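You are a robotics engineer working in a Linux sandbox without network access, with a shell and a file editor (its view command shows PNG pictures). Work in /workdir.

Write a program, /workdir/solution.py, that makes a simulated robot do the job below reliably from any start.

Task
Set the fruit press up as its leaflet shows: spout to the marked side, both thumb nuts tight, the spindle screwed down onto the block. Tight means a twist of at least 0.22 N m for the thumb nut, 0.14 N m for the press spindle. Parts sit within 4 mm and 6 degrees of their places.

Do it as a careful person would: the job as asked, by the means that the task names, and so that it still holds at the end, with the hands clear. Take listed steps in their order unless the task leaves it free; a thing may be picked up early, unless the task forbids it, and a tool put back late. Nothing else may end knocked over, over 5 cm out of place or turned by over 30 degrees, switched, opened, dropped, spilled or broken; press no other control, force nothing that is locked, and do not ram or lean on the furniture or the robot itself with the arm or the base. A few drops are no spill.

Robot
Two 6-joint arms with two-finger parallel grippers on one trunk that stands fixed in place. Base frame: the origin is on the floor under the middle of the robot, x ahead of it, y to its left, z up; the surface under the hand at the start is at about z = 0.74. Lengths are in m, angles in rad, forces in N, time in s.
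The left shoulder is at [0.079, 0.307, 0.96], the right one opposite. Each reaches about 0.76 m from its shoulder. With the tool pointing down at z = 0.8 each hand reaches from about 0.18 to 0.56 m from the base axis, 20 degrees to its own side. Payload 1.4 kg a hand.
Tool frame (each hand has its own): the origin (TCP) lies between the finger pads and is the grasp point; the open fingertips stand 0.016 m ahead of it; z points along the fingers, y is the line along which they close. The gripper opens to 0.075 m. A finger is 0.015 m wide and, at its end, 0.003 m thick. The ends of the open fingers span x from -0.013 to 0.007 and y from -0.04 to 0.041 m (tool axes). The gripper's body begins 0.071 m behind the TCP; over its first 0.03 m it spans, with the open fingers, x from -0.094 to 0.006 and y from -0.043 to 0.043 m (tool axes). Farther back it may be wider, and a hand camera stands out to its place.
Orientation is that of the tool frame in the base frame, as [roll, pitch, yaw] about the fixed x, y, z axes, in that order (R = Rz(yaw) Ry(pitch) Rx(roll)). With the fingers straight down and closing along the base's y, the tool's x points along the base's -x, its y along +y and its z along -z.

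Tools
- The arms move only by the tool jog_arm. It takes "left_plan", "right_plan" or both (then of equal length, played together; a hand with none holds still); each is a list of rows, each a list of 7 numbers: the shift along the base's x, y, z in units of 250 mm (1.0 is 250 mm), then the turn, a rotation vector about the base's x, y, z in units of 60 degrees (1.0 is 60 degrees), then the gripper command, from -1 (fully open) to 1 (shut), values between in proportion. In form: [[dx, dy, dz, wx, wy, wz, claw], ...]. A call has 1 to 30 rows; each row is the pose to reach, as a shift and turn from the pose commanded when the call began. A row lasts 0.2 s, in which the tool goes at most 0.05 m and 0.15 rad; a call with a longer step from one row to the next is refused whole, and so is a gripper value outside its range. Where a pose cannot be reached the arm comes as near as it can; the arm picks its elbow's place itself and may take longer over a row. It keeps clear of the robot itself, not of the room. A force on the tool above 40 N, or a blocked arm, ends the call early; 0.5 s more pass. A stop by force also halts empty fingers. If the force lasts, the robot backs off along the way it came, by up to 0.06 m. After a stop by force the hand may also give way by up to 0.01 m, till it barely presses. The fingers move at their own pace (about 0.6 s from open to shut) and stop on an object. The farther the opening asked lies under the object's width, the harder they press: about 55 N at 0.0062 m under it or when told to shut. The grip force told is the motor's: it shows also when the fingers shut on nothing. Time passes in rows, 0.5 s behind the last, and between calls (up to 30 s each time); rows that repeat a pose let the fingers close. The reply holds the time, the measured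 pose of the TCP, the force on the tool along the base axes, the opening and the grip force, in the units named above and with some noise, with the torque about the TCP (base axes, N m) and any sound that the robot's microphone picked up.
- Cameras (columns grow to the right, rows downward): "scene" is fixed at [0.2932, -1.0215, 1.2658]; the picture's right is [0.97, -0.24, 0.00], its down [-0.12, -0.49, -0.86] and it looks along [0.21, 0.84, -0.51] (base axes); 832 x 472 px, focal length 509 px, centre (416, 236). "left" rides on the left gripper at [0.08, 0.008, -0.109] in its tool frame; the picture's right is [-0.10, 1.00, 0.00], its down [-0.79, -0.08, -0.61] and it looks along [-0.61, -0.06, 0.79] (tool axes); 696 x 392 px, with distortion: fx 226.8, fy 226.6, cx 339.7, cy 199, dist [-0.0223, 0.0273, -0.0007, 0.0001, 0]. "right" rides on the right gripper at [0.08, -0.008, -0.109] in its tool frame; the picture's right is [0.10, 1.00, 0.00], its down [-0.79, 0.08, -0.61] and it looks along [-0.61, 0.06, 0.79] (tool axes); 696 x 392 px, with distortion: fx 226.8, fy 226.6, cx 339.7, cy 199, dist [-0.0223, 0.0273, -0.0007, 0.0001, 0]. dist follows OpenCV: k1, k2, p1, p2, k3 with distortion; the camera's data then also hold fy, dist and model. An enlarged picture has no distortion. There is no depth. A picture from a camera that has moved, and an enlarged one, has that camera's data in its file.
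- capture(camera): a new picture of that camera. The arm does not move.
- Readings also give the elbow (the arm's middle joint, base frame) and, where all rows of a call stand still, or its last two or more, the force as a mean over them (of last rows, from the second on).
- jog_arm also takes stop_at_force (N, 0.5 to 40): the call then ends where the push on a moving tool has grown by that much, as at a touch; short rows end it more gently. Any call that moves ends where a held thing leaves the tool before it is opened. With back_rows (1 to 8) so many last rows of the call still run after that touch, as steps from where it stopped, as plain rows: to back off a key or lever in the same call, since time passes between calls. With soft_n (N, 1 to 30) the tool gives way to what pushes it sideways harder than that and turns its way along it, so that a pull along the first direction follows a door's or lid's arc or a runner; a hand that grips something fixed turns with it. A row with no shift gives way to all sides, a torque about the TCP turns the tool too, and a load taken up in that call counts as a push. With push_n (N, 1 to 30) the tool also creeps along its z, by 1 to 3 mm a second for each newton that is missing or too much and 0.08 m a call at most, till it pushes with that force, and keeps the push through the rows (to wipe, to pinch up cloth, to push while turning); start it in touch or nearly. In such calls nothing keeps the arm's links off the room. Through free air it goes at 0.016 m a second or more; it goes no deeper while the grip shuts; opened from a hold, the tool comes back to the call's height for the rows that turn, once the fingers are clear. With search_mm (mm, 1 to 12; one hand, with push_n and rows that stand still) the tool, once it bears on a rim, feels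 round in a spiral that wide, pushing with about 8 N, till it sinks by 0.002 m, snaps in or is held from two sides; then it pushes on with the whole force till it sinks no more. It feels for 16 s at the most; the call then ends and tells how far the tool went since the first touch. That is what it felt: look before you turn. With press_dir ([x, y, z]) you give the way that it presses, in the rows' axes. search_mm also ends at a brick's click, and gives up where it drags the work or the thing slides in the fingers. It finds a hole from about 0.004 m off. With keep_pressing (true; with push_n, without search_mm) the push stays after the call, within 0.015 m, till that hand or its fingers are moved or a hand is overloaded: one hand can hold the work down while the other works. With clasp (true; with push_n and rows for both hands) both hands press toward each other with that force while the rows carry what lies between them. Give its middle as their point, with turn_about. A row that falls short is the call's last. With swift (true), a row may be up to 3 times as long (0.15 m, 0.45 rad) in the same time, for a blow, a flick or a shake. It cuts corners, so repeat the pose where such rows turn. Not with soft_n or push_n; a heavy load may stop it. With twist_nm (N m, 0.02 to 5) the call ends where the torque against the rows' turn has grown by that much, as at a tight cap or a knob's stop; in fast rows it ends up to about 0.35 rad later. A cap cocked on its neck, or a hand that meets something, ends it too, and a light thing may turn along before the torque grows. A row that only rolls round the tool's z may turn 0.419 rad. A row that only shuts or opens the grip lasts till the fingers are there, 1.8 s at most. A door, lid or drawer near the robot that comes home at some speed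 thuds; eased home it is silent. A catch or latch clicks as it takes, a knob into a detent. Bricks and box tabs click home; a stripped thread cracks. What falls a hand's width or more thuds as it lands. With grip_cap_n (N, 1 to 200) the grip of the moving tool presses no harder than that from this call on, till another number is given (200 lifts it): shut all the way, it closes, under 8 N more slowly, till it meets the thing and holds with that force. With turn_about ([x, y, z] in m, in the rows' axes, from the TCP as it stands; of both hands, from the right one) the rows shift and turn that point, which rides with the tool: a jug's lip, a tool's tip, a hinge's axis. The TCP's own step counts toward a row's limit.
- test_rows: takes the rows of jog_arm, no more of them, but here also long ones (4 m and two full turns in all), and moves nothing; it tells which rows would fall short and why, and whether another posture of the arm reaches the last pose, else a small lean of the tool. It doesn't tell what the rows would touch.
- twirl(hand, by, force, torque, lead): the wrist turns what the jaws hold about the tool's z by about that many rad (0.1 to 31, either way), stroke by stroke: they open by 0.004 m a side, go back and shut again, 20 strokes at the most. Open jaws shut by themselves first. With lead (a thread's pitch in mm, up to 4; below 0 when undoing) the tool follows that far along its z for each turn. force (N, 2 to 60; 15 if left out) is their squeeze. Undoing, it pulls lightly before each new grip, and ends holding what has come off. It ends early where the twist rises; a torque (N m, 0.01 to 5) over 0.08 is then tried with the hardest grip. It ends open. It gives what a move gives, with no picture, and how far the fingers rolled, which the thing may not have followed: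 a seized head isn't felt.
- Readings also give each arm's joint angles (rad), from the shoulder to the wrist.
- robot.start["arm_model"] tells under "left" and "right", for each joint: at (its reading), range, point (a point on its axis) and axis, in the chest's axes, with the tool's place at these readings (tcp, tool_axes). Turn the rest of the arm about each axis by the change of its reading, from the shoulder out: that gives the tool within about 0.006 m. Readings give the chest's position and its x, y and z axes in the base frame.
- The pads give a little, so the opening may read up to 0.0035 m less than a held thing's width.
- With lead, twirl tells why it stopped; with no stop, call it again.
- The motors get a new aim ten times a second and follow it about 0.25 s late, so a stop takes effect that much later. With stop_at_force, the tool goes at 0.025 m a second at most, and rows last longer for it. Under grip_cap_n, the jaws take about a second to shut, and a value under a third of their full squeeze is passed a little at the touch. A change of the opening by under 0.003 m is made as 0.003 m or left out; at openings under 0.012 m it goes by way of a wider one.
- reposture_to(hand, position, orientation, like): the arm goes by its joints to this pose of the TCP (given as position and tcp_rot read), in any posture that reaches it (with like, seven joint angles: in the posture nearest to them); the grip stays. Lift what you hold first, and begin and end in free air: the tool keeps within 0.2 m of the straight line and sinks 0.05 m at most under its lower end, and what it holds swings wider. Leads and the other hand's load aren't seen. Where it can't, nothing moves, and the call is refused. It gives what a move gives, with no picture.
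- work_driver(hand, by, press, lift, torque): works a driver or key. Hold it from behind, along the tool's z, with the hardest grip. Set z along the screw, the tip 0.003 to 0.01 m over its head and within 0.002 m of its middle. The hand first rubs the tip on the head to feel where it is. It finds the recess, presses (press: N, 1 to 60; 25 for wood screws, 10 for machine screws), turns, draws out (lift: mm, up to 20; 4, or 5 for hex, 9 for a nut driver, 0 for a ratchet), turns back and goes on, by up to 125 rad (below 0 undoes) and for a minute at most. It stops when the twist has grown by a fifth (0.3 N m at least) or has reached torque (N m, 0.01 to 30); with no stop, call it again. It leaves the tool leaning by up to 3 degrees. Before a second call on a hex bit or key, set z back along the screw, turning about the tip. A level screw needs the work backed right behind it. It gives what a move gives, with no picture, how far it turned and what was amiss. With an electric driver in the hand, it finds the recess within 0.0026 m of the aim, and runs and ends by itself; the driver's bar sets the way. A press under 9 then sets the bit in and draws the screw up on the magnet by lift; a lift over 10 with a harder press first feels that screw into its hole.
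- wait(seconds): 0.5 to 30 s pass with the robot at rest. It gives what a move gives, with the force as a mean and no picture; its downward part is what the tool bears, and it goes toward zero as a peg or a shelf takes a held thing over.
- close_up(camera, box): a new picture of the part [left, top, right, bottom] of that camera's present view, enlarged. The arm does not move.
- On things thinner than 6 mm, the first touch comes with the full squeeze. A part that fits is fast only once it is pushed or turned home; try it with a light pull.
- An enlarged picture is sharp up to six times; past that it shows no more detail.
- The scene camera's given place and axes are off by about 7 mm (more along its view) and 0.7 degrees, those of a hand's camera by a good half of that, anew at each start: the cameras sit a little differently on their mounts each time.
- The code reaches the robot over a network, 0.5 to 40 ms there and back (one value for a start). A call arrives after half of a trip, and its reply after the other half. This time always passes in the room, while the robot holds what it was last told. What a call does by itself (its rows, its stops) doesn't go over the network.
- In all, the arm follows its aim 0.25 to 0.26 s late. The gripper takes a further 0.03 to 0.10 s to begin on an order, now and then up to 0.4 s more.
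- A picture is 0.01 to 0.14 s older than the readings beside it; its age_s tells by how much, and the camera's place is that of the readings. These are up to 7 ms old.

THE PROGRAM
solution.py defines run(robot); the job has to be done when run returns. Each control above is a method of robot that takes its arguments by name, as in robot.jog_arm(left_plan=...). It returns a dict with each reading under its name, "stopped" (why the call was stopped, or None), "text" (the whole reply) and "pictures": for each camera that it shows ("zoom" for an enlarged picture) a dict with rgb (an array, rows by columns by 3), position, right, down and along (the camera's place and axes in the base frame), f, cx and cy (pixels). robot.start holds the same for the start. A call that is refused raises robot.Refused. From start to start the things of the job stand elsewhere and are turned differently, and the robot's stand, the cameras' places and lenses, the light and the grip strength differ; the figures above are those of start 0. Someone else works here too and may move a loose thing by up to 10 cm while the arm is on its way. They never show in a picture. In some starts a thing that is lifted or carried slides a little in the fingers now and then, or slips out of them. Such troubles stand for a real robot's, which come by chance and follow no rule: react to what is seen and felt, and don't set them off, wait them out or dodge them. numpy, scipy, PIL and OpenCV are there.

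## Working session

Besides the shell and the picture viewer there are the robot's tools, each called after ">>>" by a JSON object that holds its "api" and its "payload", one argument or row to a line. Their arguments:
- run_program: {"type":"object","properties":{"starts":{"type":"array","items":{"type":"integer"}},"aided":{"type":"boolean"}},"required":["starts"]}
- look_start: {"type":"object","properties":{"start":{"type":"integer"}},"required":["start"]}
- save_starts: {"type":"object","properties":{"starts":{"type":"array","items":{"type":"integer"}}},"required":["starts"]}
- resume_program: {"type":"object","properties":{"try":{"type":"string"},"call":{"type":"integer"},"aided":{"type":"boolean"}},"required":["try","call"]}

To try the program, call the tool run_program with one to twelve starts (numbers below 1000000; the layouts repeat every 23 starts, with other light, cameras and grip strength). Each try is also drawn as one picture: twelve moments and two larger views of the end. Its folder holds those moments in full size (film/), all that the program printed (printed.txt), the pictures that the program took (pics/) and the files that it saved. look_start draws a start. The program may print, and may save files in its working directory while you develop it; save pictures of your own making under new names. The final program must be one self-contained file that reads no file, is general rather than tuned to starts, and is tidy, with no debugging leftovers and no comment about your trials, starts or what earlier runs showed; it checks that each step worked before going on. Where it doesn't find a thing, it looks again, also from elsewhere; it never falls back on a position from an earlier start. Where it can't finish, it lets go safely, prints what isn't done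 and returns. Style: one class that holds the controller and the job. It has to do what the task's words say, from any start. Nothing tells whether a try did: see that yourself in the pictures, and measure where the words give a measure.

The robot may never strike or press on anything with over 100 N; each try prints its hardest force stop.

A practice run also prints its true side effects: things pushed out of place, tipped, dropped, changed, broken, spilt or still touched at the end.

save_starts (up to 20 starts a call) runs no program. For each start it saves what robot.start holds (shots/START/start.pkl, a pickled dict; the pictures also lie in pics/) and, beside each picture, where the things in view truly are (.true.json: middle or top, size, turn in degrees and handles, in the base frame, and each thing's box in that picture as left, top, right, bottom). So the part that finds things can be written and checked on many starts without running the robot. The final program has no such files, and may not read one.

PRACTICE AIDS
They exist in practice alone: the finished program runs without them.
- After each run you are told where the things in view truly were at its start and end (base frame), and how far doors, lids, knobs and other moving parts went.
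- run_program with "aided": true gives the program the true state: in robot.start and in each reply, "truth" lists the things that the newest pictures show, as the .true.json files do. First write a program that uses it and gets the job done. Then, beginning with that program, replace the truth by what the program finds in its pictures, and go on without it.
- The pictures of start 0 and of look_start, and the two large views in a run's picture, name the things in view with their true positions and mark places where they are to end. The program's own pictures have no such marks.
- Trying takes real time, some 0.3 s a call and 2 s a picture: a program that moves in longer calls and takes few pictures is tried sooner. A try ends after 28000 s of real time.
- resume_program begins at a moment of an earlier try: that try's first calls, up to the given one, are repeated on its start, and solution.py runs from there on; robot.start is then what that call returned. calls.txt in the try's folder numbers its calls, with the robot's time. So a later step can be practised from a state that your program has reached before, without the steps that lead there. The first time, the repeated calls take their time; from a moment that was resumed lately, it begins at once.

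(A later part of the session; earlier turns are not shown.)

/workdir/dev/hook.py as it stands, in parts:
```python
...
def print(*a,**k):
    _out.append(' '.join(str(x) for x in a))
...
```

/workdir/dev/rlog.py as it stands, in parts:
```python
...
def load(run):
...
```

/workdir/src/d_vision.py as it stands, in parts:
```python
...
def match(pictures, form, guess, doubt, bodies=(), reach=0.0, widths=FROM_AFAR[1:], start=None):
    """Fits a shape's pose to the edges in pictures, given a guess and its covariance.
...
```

>>> {"api": "run_program", "payload": {
  "starts": [57,59,60,61,62,63,64,69,70,71,72,73],
  "aided": true
}}

```text
start 57: the program ran to its end; ended at 1478 s after 1028 calls; force stops 0; side effects: none; picture: runs/029_start57/film.png
truly, at the start (base frame, m): juice pan middle [0.382, 0.234, 0.751], turned -95.0 degrees; slatted press basket middle [0.541, -0.252, 0.782], turned -94.0 degrees; pressing plate middle [0.392, 0.401, 0.754], turned -109.0 degrees; packing block middle [0.586, 0.307, 0.756], turned -178.0 degrees; cross beam middle [0.337, -0.287, 0.751], turned 107.0 degrees; thumb nut middle [0.427, -0.337, 0.793], turned -88.0 degrees; thumb nut middle [0.428, -0.387, 0.793], turned -88.0 degrees; press spindle middle [0.537, -0.377, 0.748], turned 107.0 degrees; press frame middle [0.495, 0.0, 0.833], turned -90.0 degrees; spindle rest middle [0.429, -0.392, 0.761], turned -88.0 degrees
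truly, at the end (base frame, m): juice pan middle [0.478, 0.0, 0.777], turned -90.0 degrees; slatted press basket middle [0.494, 0.0, 0.812], turned -39.0 degrees; pressing plate middle [0.494, 0.001, 0.846], turned 143.0 degrees; packing block middle [0.494, 0.0, 0.86], turned 159.0 degrees; cross beam middle [0.495, 0.0, 0.907], turned -90.0 degrees; thumb nut middle [0.495, 0.088, 0.929], turned 104.0 degrees; thumb nut middle [0.495, -0.088, 0.929], turned -3.0 degrees; press spindle middle [0.495, 0.0, 0.925], turned 93.0 degrees; spindle rest middle [0.429, -0.392, 0.761], turned -88.0 degrees
The press is set up.
real 2099 sim 1477.5 calls 1028 in calls 1950

start 59: the program ran to its end; ended at 1590 s after 1123 calls; force stops 0; side effects: none; picture: runs/029_start59/film.png
truly, at the start (base frame, m): juice pan middle [0.457, 0.167, 0.751], turned -82.0 degrees; slatted press basket middle [0.616, -0.316, 0.782], turned -14.0 degrees; pressing plate middle [0.453, 0.353, 0.754], turned 28.0 degrees; packing block middle [0.674, 0.124, 0.756], turned -26.0 degrees; cross beam middle [0.618, -0.533, 0.751], turned -87.0 degrees; thumb nut middle [0.374, -0.3, 0.793], turned -71.0 degrees; thumb nut middle [0.391, -0.347, 0.793], turned -71.0 degrees; press spindle middle [0.506, -0.329, 0.748], turned 82.0 degrees; spindle rest middle [0.392, -0.352, 0.761], turned -71.0 degrees; press frame middle [0.495, -0.1, 0.833], turned -90.0 degrees; clay seedling pot middle [0.05, 0.755, 0.964], turned 0.0 degrees
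truly, at the end (base frame, m): juice pan middle [0.479, -0.1, 0.777], turned -90.0 degrees; slatted press basket middle [0.495, -0.099, 0.812], turned 9.0 degrees; pressing plate middle [0.496, -0.099, 0.846], turned 28.0 degrees; packing block middle [0.496, -0.099, 0.86], turned -29.0 degrees; cross beam middle [0.496, -0.101, 0.907], turned 90.0 degrees; thumb nut middle [0.495, -0.012, 0.929], turned 108.0 degrees; thumb nut middle [0.496, -0.188, 0.929], turned -13.0 degrees; press spindle middle [0.496, -0.101, 0.925], turned 82.0 degrees; spindle rest middle [0.392, -0.352, 0.761], turned -71.0 degrees; press frame middle [0.495, -0.1, 0.833], turned -90.0 degrees
Trying again: stopped in row 6 (right hand): the held thing left the tool; the commanded pose is now the measured one
The press is set up.
real 2226 sim 1590.4 calls 1123 in calls 2072

start 60: the program ran to its end; ended at 1533 s after 1092 calls; force stops 0; side effects: none; picture: runs/029_start60/film.png
truly, at the start (base frame, m): juice pan middle [0.48, 0.215, 0.751], turned 20.0 degrees; slatted press basket middle [0.246, -0.236, 0.782], turned -101.0 degrees; pressing plate middle [0.401, 0.387, 0.754], turned -93.0 degrees; packing block middle [0.669, 0.071, 0.756], turned 76.0 degrees; cross beam middle [0.578, -0.302, 0.751], turned 115.0 degrees; thumb nut middle [0.378, -0.355, 0.793], turned -84.0 degrees; thumb nut middle [0.383, -0.404, 0.793], turned -84.0 degrees; press spindle middle [0.587, -0.495, 0.748], turned 163.0 degrees; press frame middle [0.495, -0.05, 0.833], turned -90.0 degrees; spindle rest middle [0.384, -0.409, 0.761], turned -84.0 degrees
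truly, at the end (base frame, m): juice pan middle [0.479, -0.051, 0.777], turned -90.0 degrees; slatted press basket middle [0.496, -0.051, 0.812], turned 116.0 degrees; pressing plate middle [0.496, -0.049, 0.846], turned 154.0 degrees; packing block middle [0.496, -0.049, 0.86], turned 74.0 degrees; cross beam middle [0.496, -0.05, 0.907], turned -90.0 degrees; thumb nut middle [0.495, 0.038, 0.929], turned 112.0 degrees; thumb nut middle [0.495, -0.138, 0.929], turned 93.0 degrees; press spindle middle [0.496, -0.05, 0.925], turned 101.0 degrees; spindle rest middle [0.384, -0.409, 0.761], turned -84.0 degrees
The press is set up.
real 2272 sim 1533.2 calls 1092 in calls 2121

start 61: the program ran to its end; ended at 1635 s after 1200 calls; force stops 0; side effects: none; picture: runs/029_start61/film.png
truly, at the start (base frame, m): juice pan middle [0.502, 0.141, 0.751], turned 3.0 degrees; slatted press basket middle [0.287, -0.231, 0.782], turned -172.0 degrees; pressing plate middle [0.349, 0.236, 0.754], turned -162.0 degrees; packing block middle [0.633, 0.206, 0.756], turned 161.0 degrees; cross beam middle [0.657, -0.474, 0.751], turned -92.0 degrees; thumb nut middle [0.371, -0.401, 0.793], turned -63.0 degrees; thumb nut middle [0.394, -0.446, 0.793], turned -63.0 degrees; press spindle middle [0.519, -0.539, 0.748], turned 147.0 degrees; spindle rest middle [0.396, -0.45, 0.761], turned -63.0 degrees; press frame middle [0.495, -0.1, 0.833], turned -90.0 degrees
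truly, at the end (base frame, m): juice pan middle [0.478, -0.101, 0.777], turned -90.0 degrees; slatted press basket middle [0.494, -0.1, 0.812], turned 78.0 degrees; pressing plate middle [0.494, -0.098, 0.846], turned 138.0 degrees; packing block middle [0.494, -0.098, 0.86], turned 148.0 degrees; cross beam middle [0.496, -0.101, 0.907], turned 90.0 degrees; thumb nut middle [0.495, -0.188, 0.929], turned -8.0 degrees; thumb nut middle [0.495, -0.012, 0.929], turned 148.0 degrees; press spindle middle [0.496, -0.101, 0.925], turned 82.0 degrees; spindle rest middle [0.396, -0.45, 0.761], turned -63.0 degrees; press frame middle [0.495, -0.1, 0.833], turned -90.0 degrees
The press is set up.
real 2392 sim 1635.4 calls 1200 in calls 2215

start 62: the program ran to its end; ended at 1498 s after 1053 calls; force stops 0; side effects: none; picture: runs/029_start62/film.png
truly, at the start (base frame, m): juice pan middle [0.425, 0.205, 0.751], turned -89.0 degrees; slatted press basket middle [0.495, -0.198, 0.782], turned -85.0 degrees; pressing plate middle [0.282, 0.375, 0.754], turned -29.0 degrees; packing block middle [0.511, 0.434, 0.756], turned 114.0 degrees; cross beam middle [0.642, -0.358, 0.751], turned -4.0 degrees; thumb nut middle [0.365, -0.279, 0.793], turned -108.0 degrees; thumb nut middle [0.349, -0.327, 0.793], turned -108.0 degrees; press spindle middle [0.604, -0.18, 0.748], turned -180.0 degrees; spindle rest middle [0.348, -0.331, 0.761], turned -108.0 degrees; press frame middle [0.495, 0.0, 0.833], turned -90.0 degrees
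truly, at the end (base frame, m): juice pan middle [0.479, 0.0, 0.777], turned -90.0 degrees; slatted press basket middle [0.496, -0.001, 0.812], turned -95.0 degrees; pressing plate middle [0.494, 0.0, 0.846], turned -149.0 degrees; packing block middle [0.493, 0.0, 0.86], turned 53.0 degrees; cross beam middle [0.494, 0.0, 0.907], turned 90.0 degrees; thumb nut middle [0.494, 0.088, 0.929], turned -14.0 degrees; thumb nut middle [0.495, -0.088, 0.929], turned 9.0 degrees; press spindle middle [0.494, 0.0, 0.925], turned 95.0 degrees; spindle rest middle [0.348, -0.331, 0.761], turned -108.0 degrees
The press is set up.
real 2124 sim 1498.1 calls 1053 in calls 1968

start 63: the program ran to its end; ended at 1616 s after 1187 calls; force stops 0; side effects: none; picture: runs/029_start63/film.png
truly, at the start (base frame, m): juice pan middle [0.466, 0.184, 0.751], turned -69.0 degrees; slatted press basket middle [0.492, -0.249, 0.782], turned 173.0 degrees; pressing plate middle [0.359, 0.359, 0.754], turned -123.0 degrees; packing block middle [0.611, 0.34, 0.756], turned -110.0 degrees; cross beam middle [0.648, -0.385, 0.751], turned -99.0 degrees; thumb nut middle [0.424, -0.381, 0.793], turned -115.0 degrees; thumb nut middle [0.403, -0.426, 0.793], turned -115.0 degrees; press spindle middle [0.565, -0.443, 0.748], turned -33.0 degrees; spindle rest middle [0.401, -0.431, 0.761], turned -115.0 degrees; press frame middle [0.545, -0.05, 0.833], turned -90.0 degrees
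truly, at the end (base frame, m): juice pan middle [0.529, -0.05, 0.777], turned -90.0 degrees; slatted press basket middle [0.544, -0.05, 0.812], turned -178.0 degrees; pressing plate middle [0.545, -0.049, 0.846], turned -112.0 degrees; packing block middle [0.544, -0.048, 0.86], turned -149.0 degrees; cross beam middle [0.546, -0.05, 0.907], turned 90.0 degrees; thumb nut middle [0.545, 0.038, 0.929], turned 68.0 degrees; thumb nut middle [0.545, -0.138, 0.929], turned 71.0 degrees; press spindle middle [0.546, -0.05, 0.925], turned 126.0 degrees; spindle rest middle [0.401, -0.431, 0.761], turned -115.0 degrees
Trying again: the fingers missed the beam
The press is set up.
real 2346 sim 1616.4 calls 1187 in calls 2198

start 64: the program ran to its end; ended at 1518 s after 1070 calls; force stops 0; side effects: none; picture: runs/029_start64/film.png
truly, at the start (base frame, m): juice pan middle [0.56, 0.172, 0.751], turned -179.0 degrees; slatted press basket middle [0.431, -0.258, 0.782], turned -102.0 degrees; pressing plate middle [0.414, 0.285, 0.754], turned -76.0 degrees; packing block middle [0.544, 0.298, 0.756], turned -90.0 degrees; cross beam middle [0.644, -0.367, 0.751], turned 170.0 degrees; thumb nut middle [0.435, -0.36, 0.793], turned -84.0 degrees; thumb nut middle [0.44, -0.41, 0.793], turned -84.0 degrees; press spindle middle [0.404, -0.559, 0.748], turned -120.0 degrees; press frame middle [0.495, -0.05, 0.833], turned -90.0 degrees; spindle rest middle [0.44, -0.415, 0.761], turned -84.0 degrees
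truly, at the end (base frame, m): juice pan middle [0.478, -0.049, 0.777], turned -90.0 degrees; slatted press basket middle [0.495, -0.05, 0.812], turned -110.0 degrees; pressing plate middle [0.496, -0.049, 0.846], turned -61.0 degrees; packing block middle [0.496, -0.049, 0.86], turned -84.0 degrees; cross beam middle [0.495, -0.05, 0.907], turned -90.0 degrees; thumb nut middle [0.495, -0.138, 0.929], turned 0.0 degrees; thumb nut middle [0.495, 0.038, 0.929], turned 109.0 degrees; press spindle middle [0.495, -0.05, 0.925], turned 96.0 degrees; spindle rest middle [0.44, -0.415, 0.761], turned -84.0 degrees
The press is set up.
real 2190 sim 1517.8 calls 1070 in calls 2034

start 69: the program ran to its end; ended at 1764 s after 1234 calls; force stops 0; side effects: none; picture: runs/029_start69/film.png
truly, at the start (base frame, m): juice pan middle [0.585, 0.087, 0.751], turned 95.0 degrees; slatted press basket middle [0.268, -0.245, 0.782], turned 64.0 degrees; pressing plate middle [0.386, 0.117, 0.754], turned 71.0 degrees; packing block middle [0.557, 0.216, 0.756], turned -173.0 degrees; cross beam middle [0.598, -0.392, 0.751], turned 86.0 degrees; thumb nut middle [0.458, -0.339, 0.793], turned -67.0 degrees; thumb nut middle [0.478, -0.385, 0.793], turned -67.0 degrees; press spindle middle [0.401, -0.564, 0.748], turned 15.0 degrees; spindle rest middle [0.48, -0.39, 0.761], turned -67.0 degrees; press frame middle [0.495, -0.15, 0.833], turned -90.0 degrees; clay seedling pot middle [0.05, 0.705, 0.964], turned 0.0 degrees
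truly, at the end (base frame, m): juice pan middle [0.478, -0.151, 0.777], turned -89.0 degrees; slatted press basket middle [0.495, -0.151, 0.812], turned -86.0 degrees; pressing plate middle [0.494, -0.151, 0.846], turned 18.0 degrees; packing block middle [0.495, -0.151, 0.86], turned 140.0 degrees; cross beam middle [0.494, -0.15, 0.907], turned 90.0 degrees; thumb nut middle [0.495, -0.062, 0.929], turned 59.0 degrees; thumb nut middle [0.495, -0.238, 0.929], turned 38.0 degrees; press spindle middle [0.494, -0.15, 0.925], turned 69.0 degrees; spindle rest middle [0.474, -0.389, 0.761], turned -70.0 degrees; clay seedling pot middle [0.05, 0.705, 0.964], turned 0.0 degrees; press frame middle [0.495, -0.15, 0.833], turned -90.0 degrees
Trying again: the pan is not where it was
Trying again: stopped in row 6 (left hand): the held thing left the tool; the commanded pose is now the measured one
Trying again: stopped in row 6 (right hand): the held thing left the tool; the commanded pose is now the measured one
Trying again: stopped in row 12 (right hand): the held thing left the tool; the commanded pose is now the measured one
The press is set up.
real 2461 sim 1763.7 calls 1234 in calls 2258

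start 70: the program ran to its end; ended at 1471 s after 1040 calls; force stops 0; side effects: none; picture: runs/029_start70/film.png
truly, at the start (base frame, m): juice pan middle [0.594, 0.182, 0.751], turned -115.0 degrees; slatted press basket middle [0.315, -0.275, 0.782], turned -157.0 degrees; pressing plate middle [0.391, 0.279, 0.754], turned -104.0 degrees; packing block middle [0.257, 0.062, 0.756], turned 93.0 degrees; cross beam middle [0.659, -0.235, 0.751], turned -84.0 degrees; thumb nut middle [0.331, -0.389, 0.793], turned -74.0 degrees; thumb nut middle [0.345, -0.437, 0.793], turned -74.0 degrees; press spindle middle [0.467, -0.442, 0.748], turned 36.0 degrees; press frame middle [0.495, -0.1, 0.833], turned -90.0 degrees; spindle rest middle [0.346, -0.442, 0.761], turned -74.0 degrees
truly, at the end (base frame, m): juice pan middle [0.478, -0.1, 0.777], turned -90.0 degrees; slatted press basket middle [0.494, -0.1, 0.812], turned -31.0 degrees; pressing plate middle [0.495, -0.101, 0.846], turned 167.0 degrees; packing block middle [0.495, -0.1, 0.86], turned -13.0 degrees; cross beam middle [0.496, -0.101, 0.907], turned -90.0 degrees; thumb nut middle [0.495, -0.188, 0.929], turned -13.0 degrees; thumb nut middle [0.495, -0.012, 0.929], turned 149.0 degrees; press spindle middle [0.496, -0.101, 0.925], turned 86.0 degrees; spindle rest middle [0.346, -0.442, 0.761], turned -74.0 degrees; press frame middle [0.495, -0.1, 0.833], turned -90.0 degrees
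The press is set up.
real 2192 sim 1471.2 calls 1040 in calls 2028

start 71: the program ran to its end; ended at 1593 s after 1130 calls; force stops 0; side effects: none; picture: runs/029_start71/film.png
truly, at the start (base frame, m): juice pan middle [0.582, 0.252, 0.751], turned 44.0 degrees; slatted press basket middle [0.541, -0.216, 0.782], turned 11.0 degrees; pressing plate middle [0.505, 0.474, 0.754], turned -31.0 degrees; packing block middle [0.344, 0.115, 0.756], turned 156.0 degrees; cross beam middle [0.309, -0.531, 0.751], turned -163.0 degrees; thumb nut middle [0.362, -0.27, 0.793], turned -83.0 degrees; thumb nut middle [0.368, -0.319, 0.793], turned -83.0 degrees; press spindle middle [0.493, -0.414, 0.748], turned 34.0 degrees; spindle rest middle [0.369, -0.324, 0.761], turned -83.0 degrees; press frame middle [0.495, 0.0, 0.833], turned -90.0 degrees
truly, at the end (base frame, m): juice pan middle [0.479, 0.001, 0.777], turned -90.0 degrees; slatted press basket middle [0.496, 0.001, 0.812], turned 0.0 degrees; pressing plate middle [0.496, 0.0, 0.846], turned -61.0 degrees; packing block middle [0.496, 0.0, 0.86], turned 89.0 degrees; cross beam middle [0.496, -0.001, 0.907], turned -90.0 degrees; thumb nut middle [0.495, 0.088, 0.929], turned 111.0 degrees; thumb nut middle [0.495, -0.088, 0.929], turned -176.0 degrees; press spindle middle [0.496, -0.001, 0.925], turned 108.0 degrees; spindle rest middle [0.369, -0.324, 0.761], turned -83.0 degrees
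The press is set up.
real 2285 sim 1593.4 calls 1130 in calls 2145

start 72: the program ran to its end; ended at 1587 s after 1102 calls; force stops 0; side effects: none; picture: runs/029_start72/film.png
truly, at the start (base frame, m): juice pan middle [0.295, 0.297, 0.751], turned 125.0 degrees; slatted press basket middle [0.572, -0.16, 0.782], turned -126.0 degrees; pressing plate middle [0.453, 0.484, 0.754], turned -131.0 degrees; packing block middle [0.704, 0.29, 0.756], turned 38.0 degrees; cross beam middle [0.603, -0.337, 0.751], turned 173.0 degrees; thumb nut middle [0.346, -0.253, 0.793], turned -75.0 degrees; thumb nut middle [0.359, -0.302, 0.793], turned -75.0 degrees; press spindle middle [0.252, -0.03, 0.748], turned -115.0 degrees; spindle rest middle [0.36, -0.306, 0.761], turned -75.0 degrees; press frame middle [0.495, 0.05, 0.833], turned -90.0 degrees
truly, at the end (base frame, m): juice pan middle [0.479, 0.049, 0.777], turned -90.0 degrees; slatted press basket middle [0.495, 0.05, 0.812], turned -111.0 degrees; pressing plate middle [0.495, 0.05, 0.846], turned -147.0 degrees; packing block middle [0.495, 0.051, 0.86], turned 35.0 degrees; cross beam middle [0.496, 0.049, 0.907], turned -90.0 degrees; thumb nut middle [0.495, 0.138, 0.929], turned 42.0 degrees; thumb nut middle [0.495, -0.038, 0.929], turned 40.0 degrees; press spindle middle [0.496, 0.049, 0.925], turned 94.0 degrees; spindle rest middle [0.36, -0.306, 0.761], turned -75.0 degrees
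The press is set up.
real 2290 sim 1587.2 calls 1102 in calls 2130

start 73: the program ran to its end; ended at 1509 s after 1038 calls; force stops 0; side effects: none; picture: runs/029_start73/film.png
truly, at the start (base frame, m): juice pan middle [0.544, 0.128, 0.751], turned -102.0 degrees; slatted press basket middle [0.403, -0.308, 0.782], turned -73.0 degrees; pressing plate middle [0.465, 0.358, 0.754], turned 38.0 degrees; packing block middle [0.389, 0.068, 0.756], turned 151.0 degrees; cross beam middle [0.621, -0.428, 0.751], turned 65.0 degrees; thumb nut middle [0.488, -0.434, 0.793], turned -87.0 degrees; thumb nut middle [0.49, -0.484, 0.793], turned -87.0 degrees; press spindle middle [0.344, -0.46, 0.748], turned 156.0 degrees; spindle rest middle [0.49, -0.489, 0.761], turned -87.0 degrees; press frame middle [0.495, -0.1, 0.833], turned -90.0 degrees
truly, at the end (base frame, m): juice pan middle [0.48, -0.1, 0.777], turned -90.0 degrees; slatted press basket middle [0.495, -0.1, 0.812], turned 21.0 degrees; pressing plate middle [0.496, -0.1, 0.846], turned 39.0 degrees; packing block middle [0.497, -0.1, 0.86], turned 109.0 degrees; cross beam middle [0.496, -0.101, 0.907], turned 90.0 degrees; thumb nut middle [0.495, -0.188, 0.929], turned 9.0 degrees; thumb nut middle [0.495, -0.012, 0.929], turned 101.0 degrees; press spindle middle [0.496, -0.101, 0.925], turned 84.0 degrees; spindle rest middle [0.49, -0.489, 0.761], turned -87.0 degrees; press frame middle [0.495, -0.1, 0.833], turned -90.0 degrees
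The press is set up.
real 2162 sim 1508.5 calls 1038 in calls 2022
```

```bash
cd /workdir; cat > dev/ti.py <<'E'
import sys,glob,re,numpy as np
for f in sorted(glob.glob(f'/workdir/runs/{sys.argv[1]}_*/dev.txt')):
    c=[]; o=f.split('/')[-2][4:]
    for l in open(f):
        w=l.split()
        if len(w)>2 and w[2]=='cinch': c.append([float(x) for x in w[3:6]])
        elif len(w)>2 and w[2]=='stroke' and w[-3]!='True' and 0: c=[]
        elif len(w)>2 and w[2]=='tight':
            c=np.array(c); o+=f" | {w[3][0]} n{len(c)} tw {c[-1,0]-float(w[-1]):.2f} dw {1000*(c[-1,2]-c[:,2].min()):.1f} left {1000*float(w[-2]):.1f}" if len(c) else ' | none'; c=[]
    print(o)
E
python dev/ti.py 029; grep -h -i -E "sound|crack|thud|click" runs/029_*/dev.txt | sed 's/\[[0-9]*\]//' | sort | uniq -c | sort -rn | head
```

```text
start57 | n n8 tw 0.54 dw 0.2 left 0.8 | n n11 tw 0.51 dw 0.0 left -1.1 | s n2 tw 0.65 dw 0.0 left -0.4
start59 | n n8 tw 0.62 dw 0.2 left 0.5 | n n10 tw 0.46 dw 0.0 left -0.5 | s n2 tw 0.69 dw 0.0 left 0.1
start60 | n n8 tw 0.51 dw 0.0 left -0.0 | n n6 tw 0.45 dw 0.1 left -0.2 | s n2 tw 0.49 dw 0.0 left 0.5
start61 | n n9 tw 0.43 dw 0.0 left -0.0 | n n8 tw 0.60 dw 0.0 left -1.3 | s n2 tw 0.64 dw 0.0 left -0.3
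start62 | n n2 tw 0.56 dw 0.0 left -0.2 | n n7 tw 0.46 dw 0.0 left -0.7 | s n2 tw 0.62 dw 0.0 left 0.0
start63 | n n6 tw 0.51 dw 0.0 left 0.1 | n n10 tw 0.44 dw 0.0 left -0.9 | s n2 tw 0.50 dw 0.0 left -0.1
start64 | n n9 tw 0.45 dw 0.0 left 0.1 | n n7 tw 0.44 dw 0.1 left -0.2 | s n2 tw 0.48 dw 0.0 left 0.2
start69 | n n5 tw 0.43 dw 0.0 left -0.4 | n n6 tw 0.55 dw 0.0 left -0.3 | s n1 tw 0.47 dw 0.0 left 0.6
start70 | n n9 tw 0.50 dw 0.0 left -0.2 | n n11 tw 0.46 dw 0.0 left -0.1 | s n2 tw 0.68 dw 0.0 left -0.2
start71 | n n8 tw 0.44 dw 0.0 left 0.3 | n n9 tw 0.51 dw 0.0 left -1.0 | s n2 tw 0.60 dw 0.0 left -0.1
start72 | n n8 tw 0.43 dw 0.0 left -0.2 | n n12 tw 0.48 dw 0.0 left 0.4 | s n1 tw 0.38 dw 0.0 left 0.2
start73 | n n9 tw 0.44 dw 0.0 left 0.2 | n n8 tw 0.45 dw 0.0 left 0.6 | s n2 tw 0.61 dw 0.0 left 0.3
```

```bash
cd /workdir; grep -E "stroke|cinch|tight" runs/029_start61/dev.txt | cut -c1-100 | sed -n 1,200p | awk '/cinch|tight|True/ {print prev; print; prev=""; next} {prev=$0}' | grep -v '^$' | head -40
```

```text
[787 917s] stroke left nut 1 1.9124 False 0.087 0.1782
[793 931s] stroke left nut 1 1.8522 True -0.1041 0.1777
[799 941s] cinch 0.1403 0.2361 0.0325
[800 942s] cinch 0.1314 0.1867 0.0321
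[801 943s] cinch 0.2012 0.1322 0.032
[802 944s] cinch -0.0089 0.0689 0.0316
[803 946s] cinch 0.008 0.0083 0.0309
[804 947s] cinch 0.1626 -0.0264 0.0308
[805 948s] cinch 0.2201 -0.0743 0.0308
[806 949s] cinch 0.3893 -0.1217 0.0308
[807 950s] cinch 0.5101 -0.1754 0.0308
[807 950s] stroke left nut 1 0.4372 False 0.5101 0.1772
[809 951s] tight nut 1 -0.0 0.08
[975 1247s] stroke right nut 2 2.2411 False 0.0945 0.1773
[981 1257s] stroke right nut 2 0.1181 True -0.2295 0.1767
[986 1262s] cinch -0.0407 1.3507 0.0313
[987 1263s] cinch 0.0788 1.3087 0.0308
[988 1264s] cinch 0.3063 1.2654 0.0308
[989 1266s] cinch 0.3873 1.2179 0.0308
[990 1267s] cinch 0.3792 1.1637 0.0308
[991 1268s] cinch 0.3602 1.1237 0.0308
[992 1269s] cinch 0.4911 1.0767 0.0308
[993 1270s] cinch 0.6802 1.0212 0.0308
[993 1270s] stroke right nut 2 0.375 False 0.6802 0.1766
[995 1271s] tight nut 2 -0.0013 0.08
[1184 1610s] stroke right spindle 1.5775 False 0.0343 0.1372
[1189 1622s] stroke right spindle 1.3754 True -0.2565 0.1365
[1195 1628s] cinch 0.2347 -0.1448 0.0575
[1196 1629s] cinch 0.7201 -0.1573 0.0575
[1196 1629s] stroke right spindle 0.0126 False 0.7201 0.136
[1198 1630s] tight spindle -0.0003 0.08
```

View /workdir/runs/029_start69/film.png

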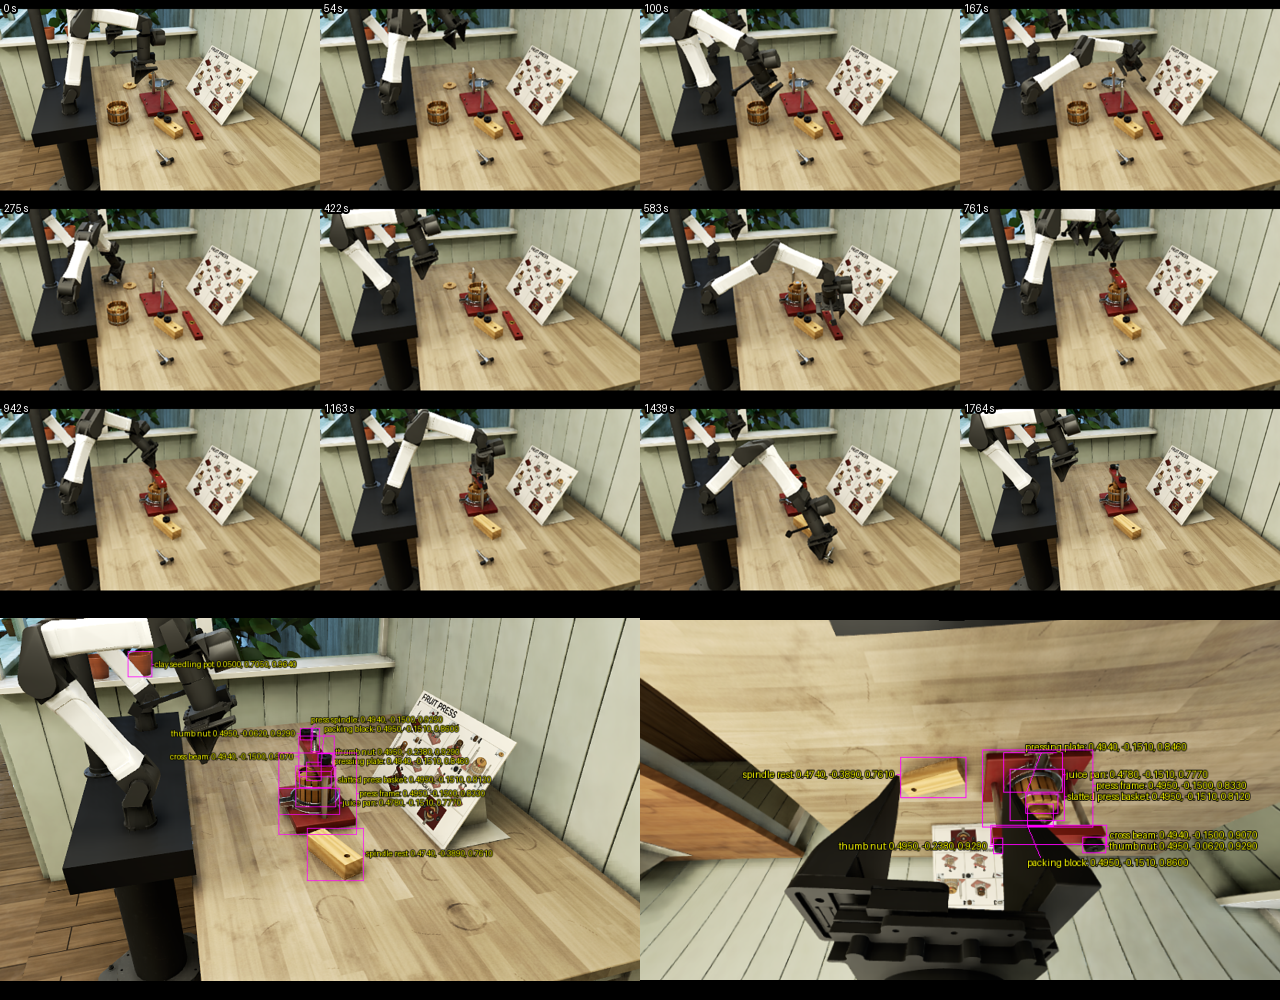

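```bash
cd /workdir; grep -E "INSTALL|plan|took|Trying|tow" runs/029_start69/dev.txt | cut -c1-130 | head -50; cat dev/fr.py | head -30; python - <<'E'
import pickle,numpy as np
L=pickle.load(open('/workdir/runs/029_start69/log.pkl','rb')); last=None
for l in L:
    for t in l['r'].get('truth') or []:
        if t['name']=='spindle rest':
            c=(t['centre'],t['yaw'])
            if c!=last: print(l['n'],c); last=c
E
```

```text
INSTALL pan
[118 139s] plan pan left cost 4.35 final tilt 10 heading 80 at [0.0167 0.0623 0.0145]
Trying again: the pan is not where it was
[131 167s] plan pan left cost 4.15 final tilt 0 heading 61 at [0.0323 0.0559 0.0145]
[141 184s] took left pan 0.0031
Trying again: stopped in row 6 (left hand): the held thing left the tool; the commanded pose is now the measured one
[171 223s] plan pan left cost 4.17 final tilt 0 heading 66 at [0.0323 0.0559 0.0145]
[177 232s] took left pan 0.0029
[180 235s] plan pan left cost 3.97 stage [0.2969 0.2457] tilt 0 heading -30 at 
[191 258s] plan pan right cost 2.17 final tilt 40 heading 49 at [ 0.0456 -0.0456  0.0145]
[202 274s] took right pan 0.002
[205 277s] plan pan right cost 1.28 final tilt 40 heading -49 at 
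INSTALL basket
[274 345s] plan basket right cost 0.99 final tilt 10 heading -85 at [-0.0337  0.0337  0.076 ]
[285 361s] took right basket 0.0086
[288 364s] plan basket right cost 0.69 final tilt 9 heading -240 at 
INSTALL plate
[350 426s] plan plate right cost 1.33 final tilt 40 heading 47 at [0.     0.     0.0235]
[360 440s] took right plate 0.0245
[363 443s] plan plate right cost 0.82 final tilt 40 heading -7 at 
INSTALL block
[424 501s] plan block left cost 2.09 final tilt 50 heading 21 at [-0.   -0.    0.02]
[434 514s] took left block 0.047
[437 517s] plan block left cost 1.43 final tilt 51 heading -27 at 
INSTALL beam
[493 569s] plan beam left cost inf final tilt 30 heading -94 at [-0.06   0.     0.012]
[493 569s] plan beam right cost 4.6 final tilt 31 heading 71 at [-0.      0.      0.0175]
[507 595s] towing 0.0365
[508 598s] towed 0.0358 [-0.6, -2.0, 1.9]
[517 611s] plan beam right cost 2.85 final tilt 10 heading -110 at [-0.015 -0.     0.012]
[529 624s] took right beam 0.0358
[532 628s] plan beam right cost 1.34 final tilt 9 heading -90 at 
INSTALL nut 1
[579 680s] plan nut 1 right cost 2.01 final tilt 30 heading -37 at [-0.      0.      0.0155]
[590 693s] took right nut 1 0.032
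Trying again: stopped in row 6 (right hand): the held thing left the tool; the commanded pose is now the measured one
[599 705s] plan nut 1 right cost 2.03 final tilt 30 heading -6 at [ 0.     -0.      0.0155]
[610 717s] took right nut 1 0.0315
[613 719s] plan nut 1 right cost 0.96 final tilt 30 heading 28 at 
INSTALL nut 2
[790 1029s] plan nut 2 right cost 1.87 final tilt 20 heading -7 at [0.     0.     0.0155]
[801 1042s] took right nut 2 0.031
[804 1045s] plan nut 2 right cost 0.91 final tilt 19 heading 8 at 
INSTALL spindle
[965 1336s] plan spindle right cost 3.04 final tilt 5 heading -76 at [ 0.    -0.     0.047]
[979 1356s] took right spindle 0.0106
[983 1358s] plan spindle right cost 1.41 final tilt 82 heading -12 at 
Trying again: stopped in row 12 (right hand): the held thing left the tool; the commanded pose is now the measured one
[1053 1427s] plan spindle right cost 5.08 final tilt 34 heading -43 at [-0.021   0.003   0.0852]
[1064 1443s] took right spindle 0.0128
import pickle,numpy as np,sys
r=sys.argv[1]; L=pickle.load(open(f'../runs/{r}/log.pkl','rb')); last=None
for l in L:
    for t in l['r'].get('truth') or []:
        if t['name']=='press frame':
            c=(*np.round(np.array(t['centre'][:2])*1000).astype(int).tolist(),round(t['yaw']),t['tilt'])
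            if c!=last: print(l['n'],c,end=' | ')
            last=c
print()
1 ([0.48, -0.39, 0.761], -67.0)
508 ([0.479, -0.39, 0.761], -67.0)
530 ([0.474, -0.389, 0.761], -70.0)
```

```bash
cd /workdir/dev; cat sl.py; python - <<'E'
import glob,re,collections
C=collections.Counter(); seen=set()
for f in sorted(glob.glob('/workdir/runs/*/dev.txt')):
    run=f.split('/')[-2]; cur=None; last=''
    for l in open(f):
        if l.startswith('INSTALL'): cur=l[8:].strip()
        if ' took ' in l or ' plan ' in l or ' miss ' in l: last=l
        m=re.match(r'\s+\[(\d+)\] stopped: stopped in row (\d+).*left the tool',l)
        if m and cur:
            n=int(re.match(r'\[(\d+)',last)[1]); print(run,cur,last.split()[2],'+',int(m[1])-n,'row',m[2]); C[cur]+=1
print(C)
E
```

```text
from lib import *
for d in sorted(glob.glob('../runs/0[12]*_start*')):
    if not os.path.exists(d+'/log.pkl') or os.path.basename(d)<sys.argv[1]: continue
    L=pickle.load(open(d+'/log.pkl','rb')); X=None
    for i,l in enumerate(L):
        r=l['r']
        if l['extra']: X=l['extra']
        if l['name']=='jog_arm' and 'left the tool' in (r['stopped'] or '') and 'twist_nm' not in l['args']:
            h='left' if 'left_plan' in l['args'] else 'right'
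            nm=X['held'][h][0] if X['held'][h] else next((k['fit'][0] for k in L[i::-1] if k.get('fit')),'?')
            aft=[t for k in L[i+1:i+25] for t in k['r'].get('truth') or [] if NAMES.get(t['name'])==nm.split()[0]]
            aft=sorted(aft[-2:],key=lambda t:norm(np.array(t['centre'][:2])-r[h+'_position'][:2]))
            print(os.path.basename(d),l['n'],nm,r['stopped'][11:17],'of',len(l['args'][h+'_plan']),'z',round(r[h+'_position'][2]-.74,3),[(round(t['centre'][2]-.74,3),t['tilt'],round(norm(np.array(t['centre'][:2])-r[h+'_position'][:2]),2)) for t in aft[:1]])
018_start17 plate plan + 1 row 7
018_start8 beam plan + 1 row 7
018_start8 nut 2 miss + 106 row 14
018_start9 pan took + 1 row 6
018_start9 basket plan + 1 row 13
019_start1 beam took + 1 row 6
019_start1 beam plan + 1 row 6
019_start1 beam took + 1 row 6
019_start1 beam took + 1 row 6
019_start17 plate plan + 1 row 6
019_start4 spindle took + 2 row 4
019_start7 plate plan + 1 row 1
022_start35 basket took + 1 row 6
022_start35 plate plan + 1 row 3
022_start38 spindle plan + 1 row 1
022_start42 beam took + 2 row 6
022_start42 spindle took + 1 row 6
023_start26 nut 2 miss + 55 row 24
023_start34 spindle plan + 1 row 6
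023_start37 nut 2 miss + 127 row 12
023_start37 nut 2 miss + 151 row 3
023_start46 nut 2 miss + 115 row 13
024_start26 block plan + 1 row 7
024_start50 plate took + 1 row 6
024_start50 plate took + 1 row 6
024_start56 plate took + 2 row 3
024_start56 beam plan + 1 row 6
029_start59 beam took + 1 row 6
029_start69 pan took + 1 row 6
029_start69 nut 1 took + 1 row 6
029_start69 spindle plan + 1 row 12
Counter({'beam': 8, 'plate': 7, 'nut 2': 5, 'spindle': 5, 'pan': 2, 'basket': 2, 'block': 1, 'nut 1': 1})
```

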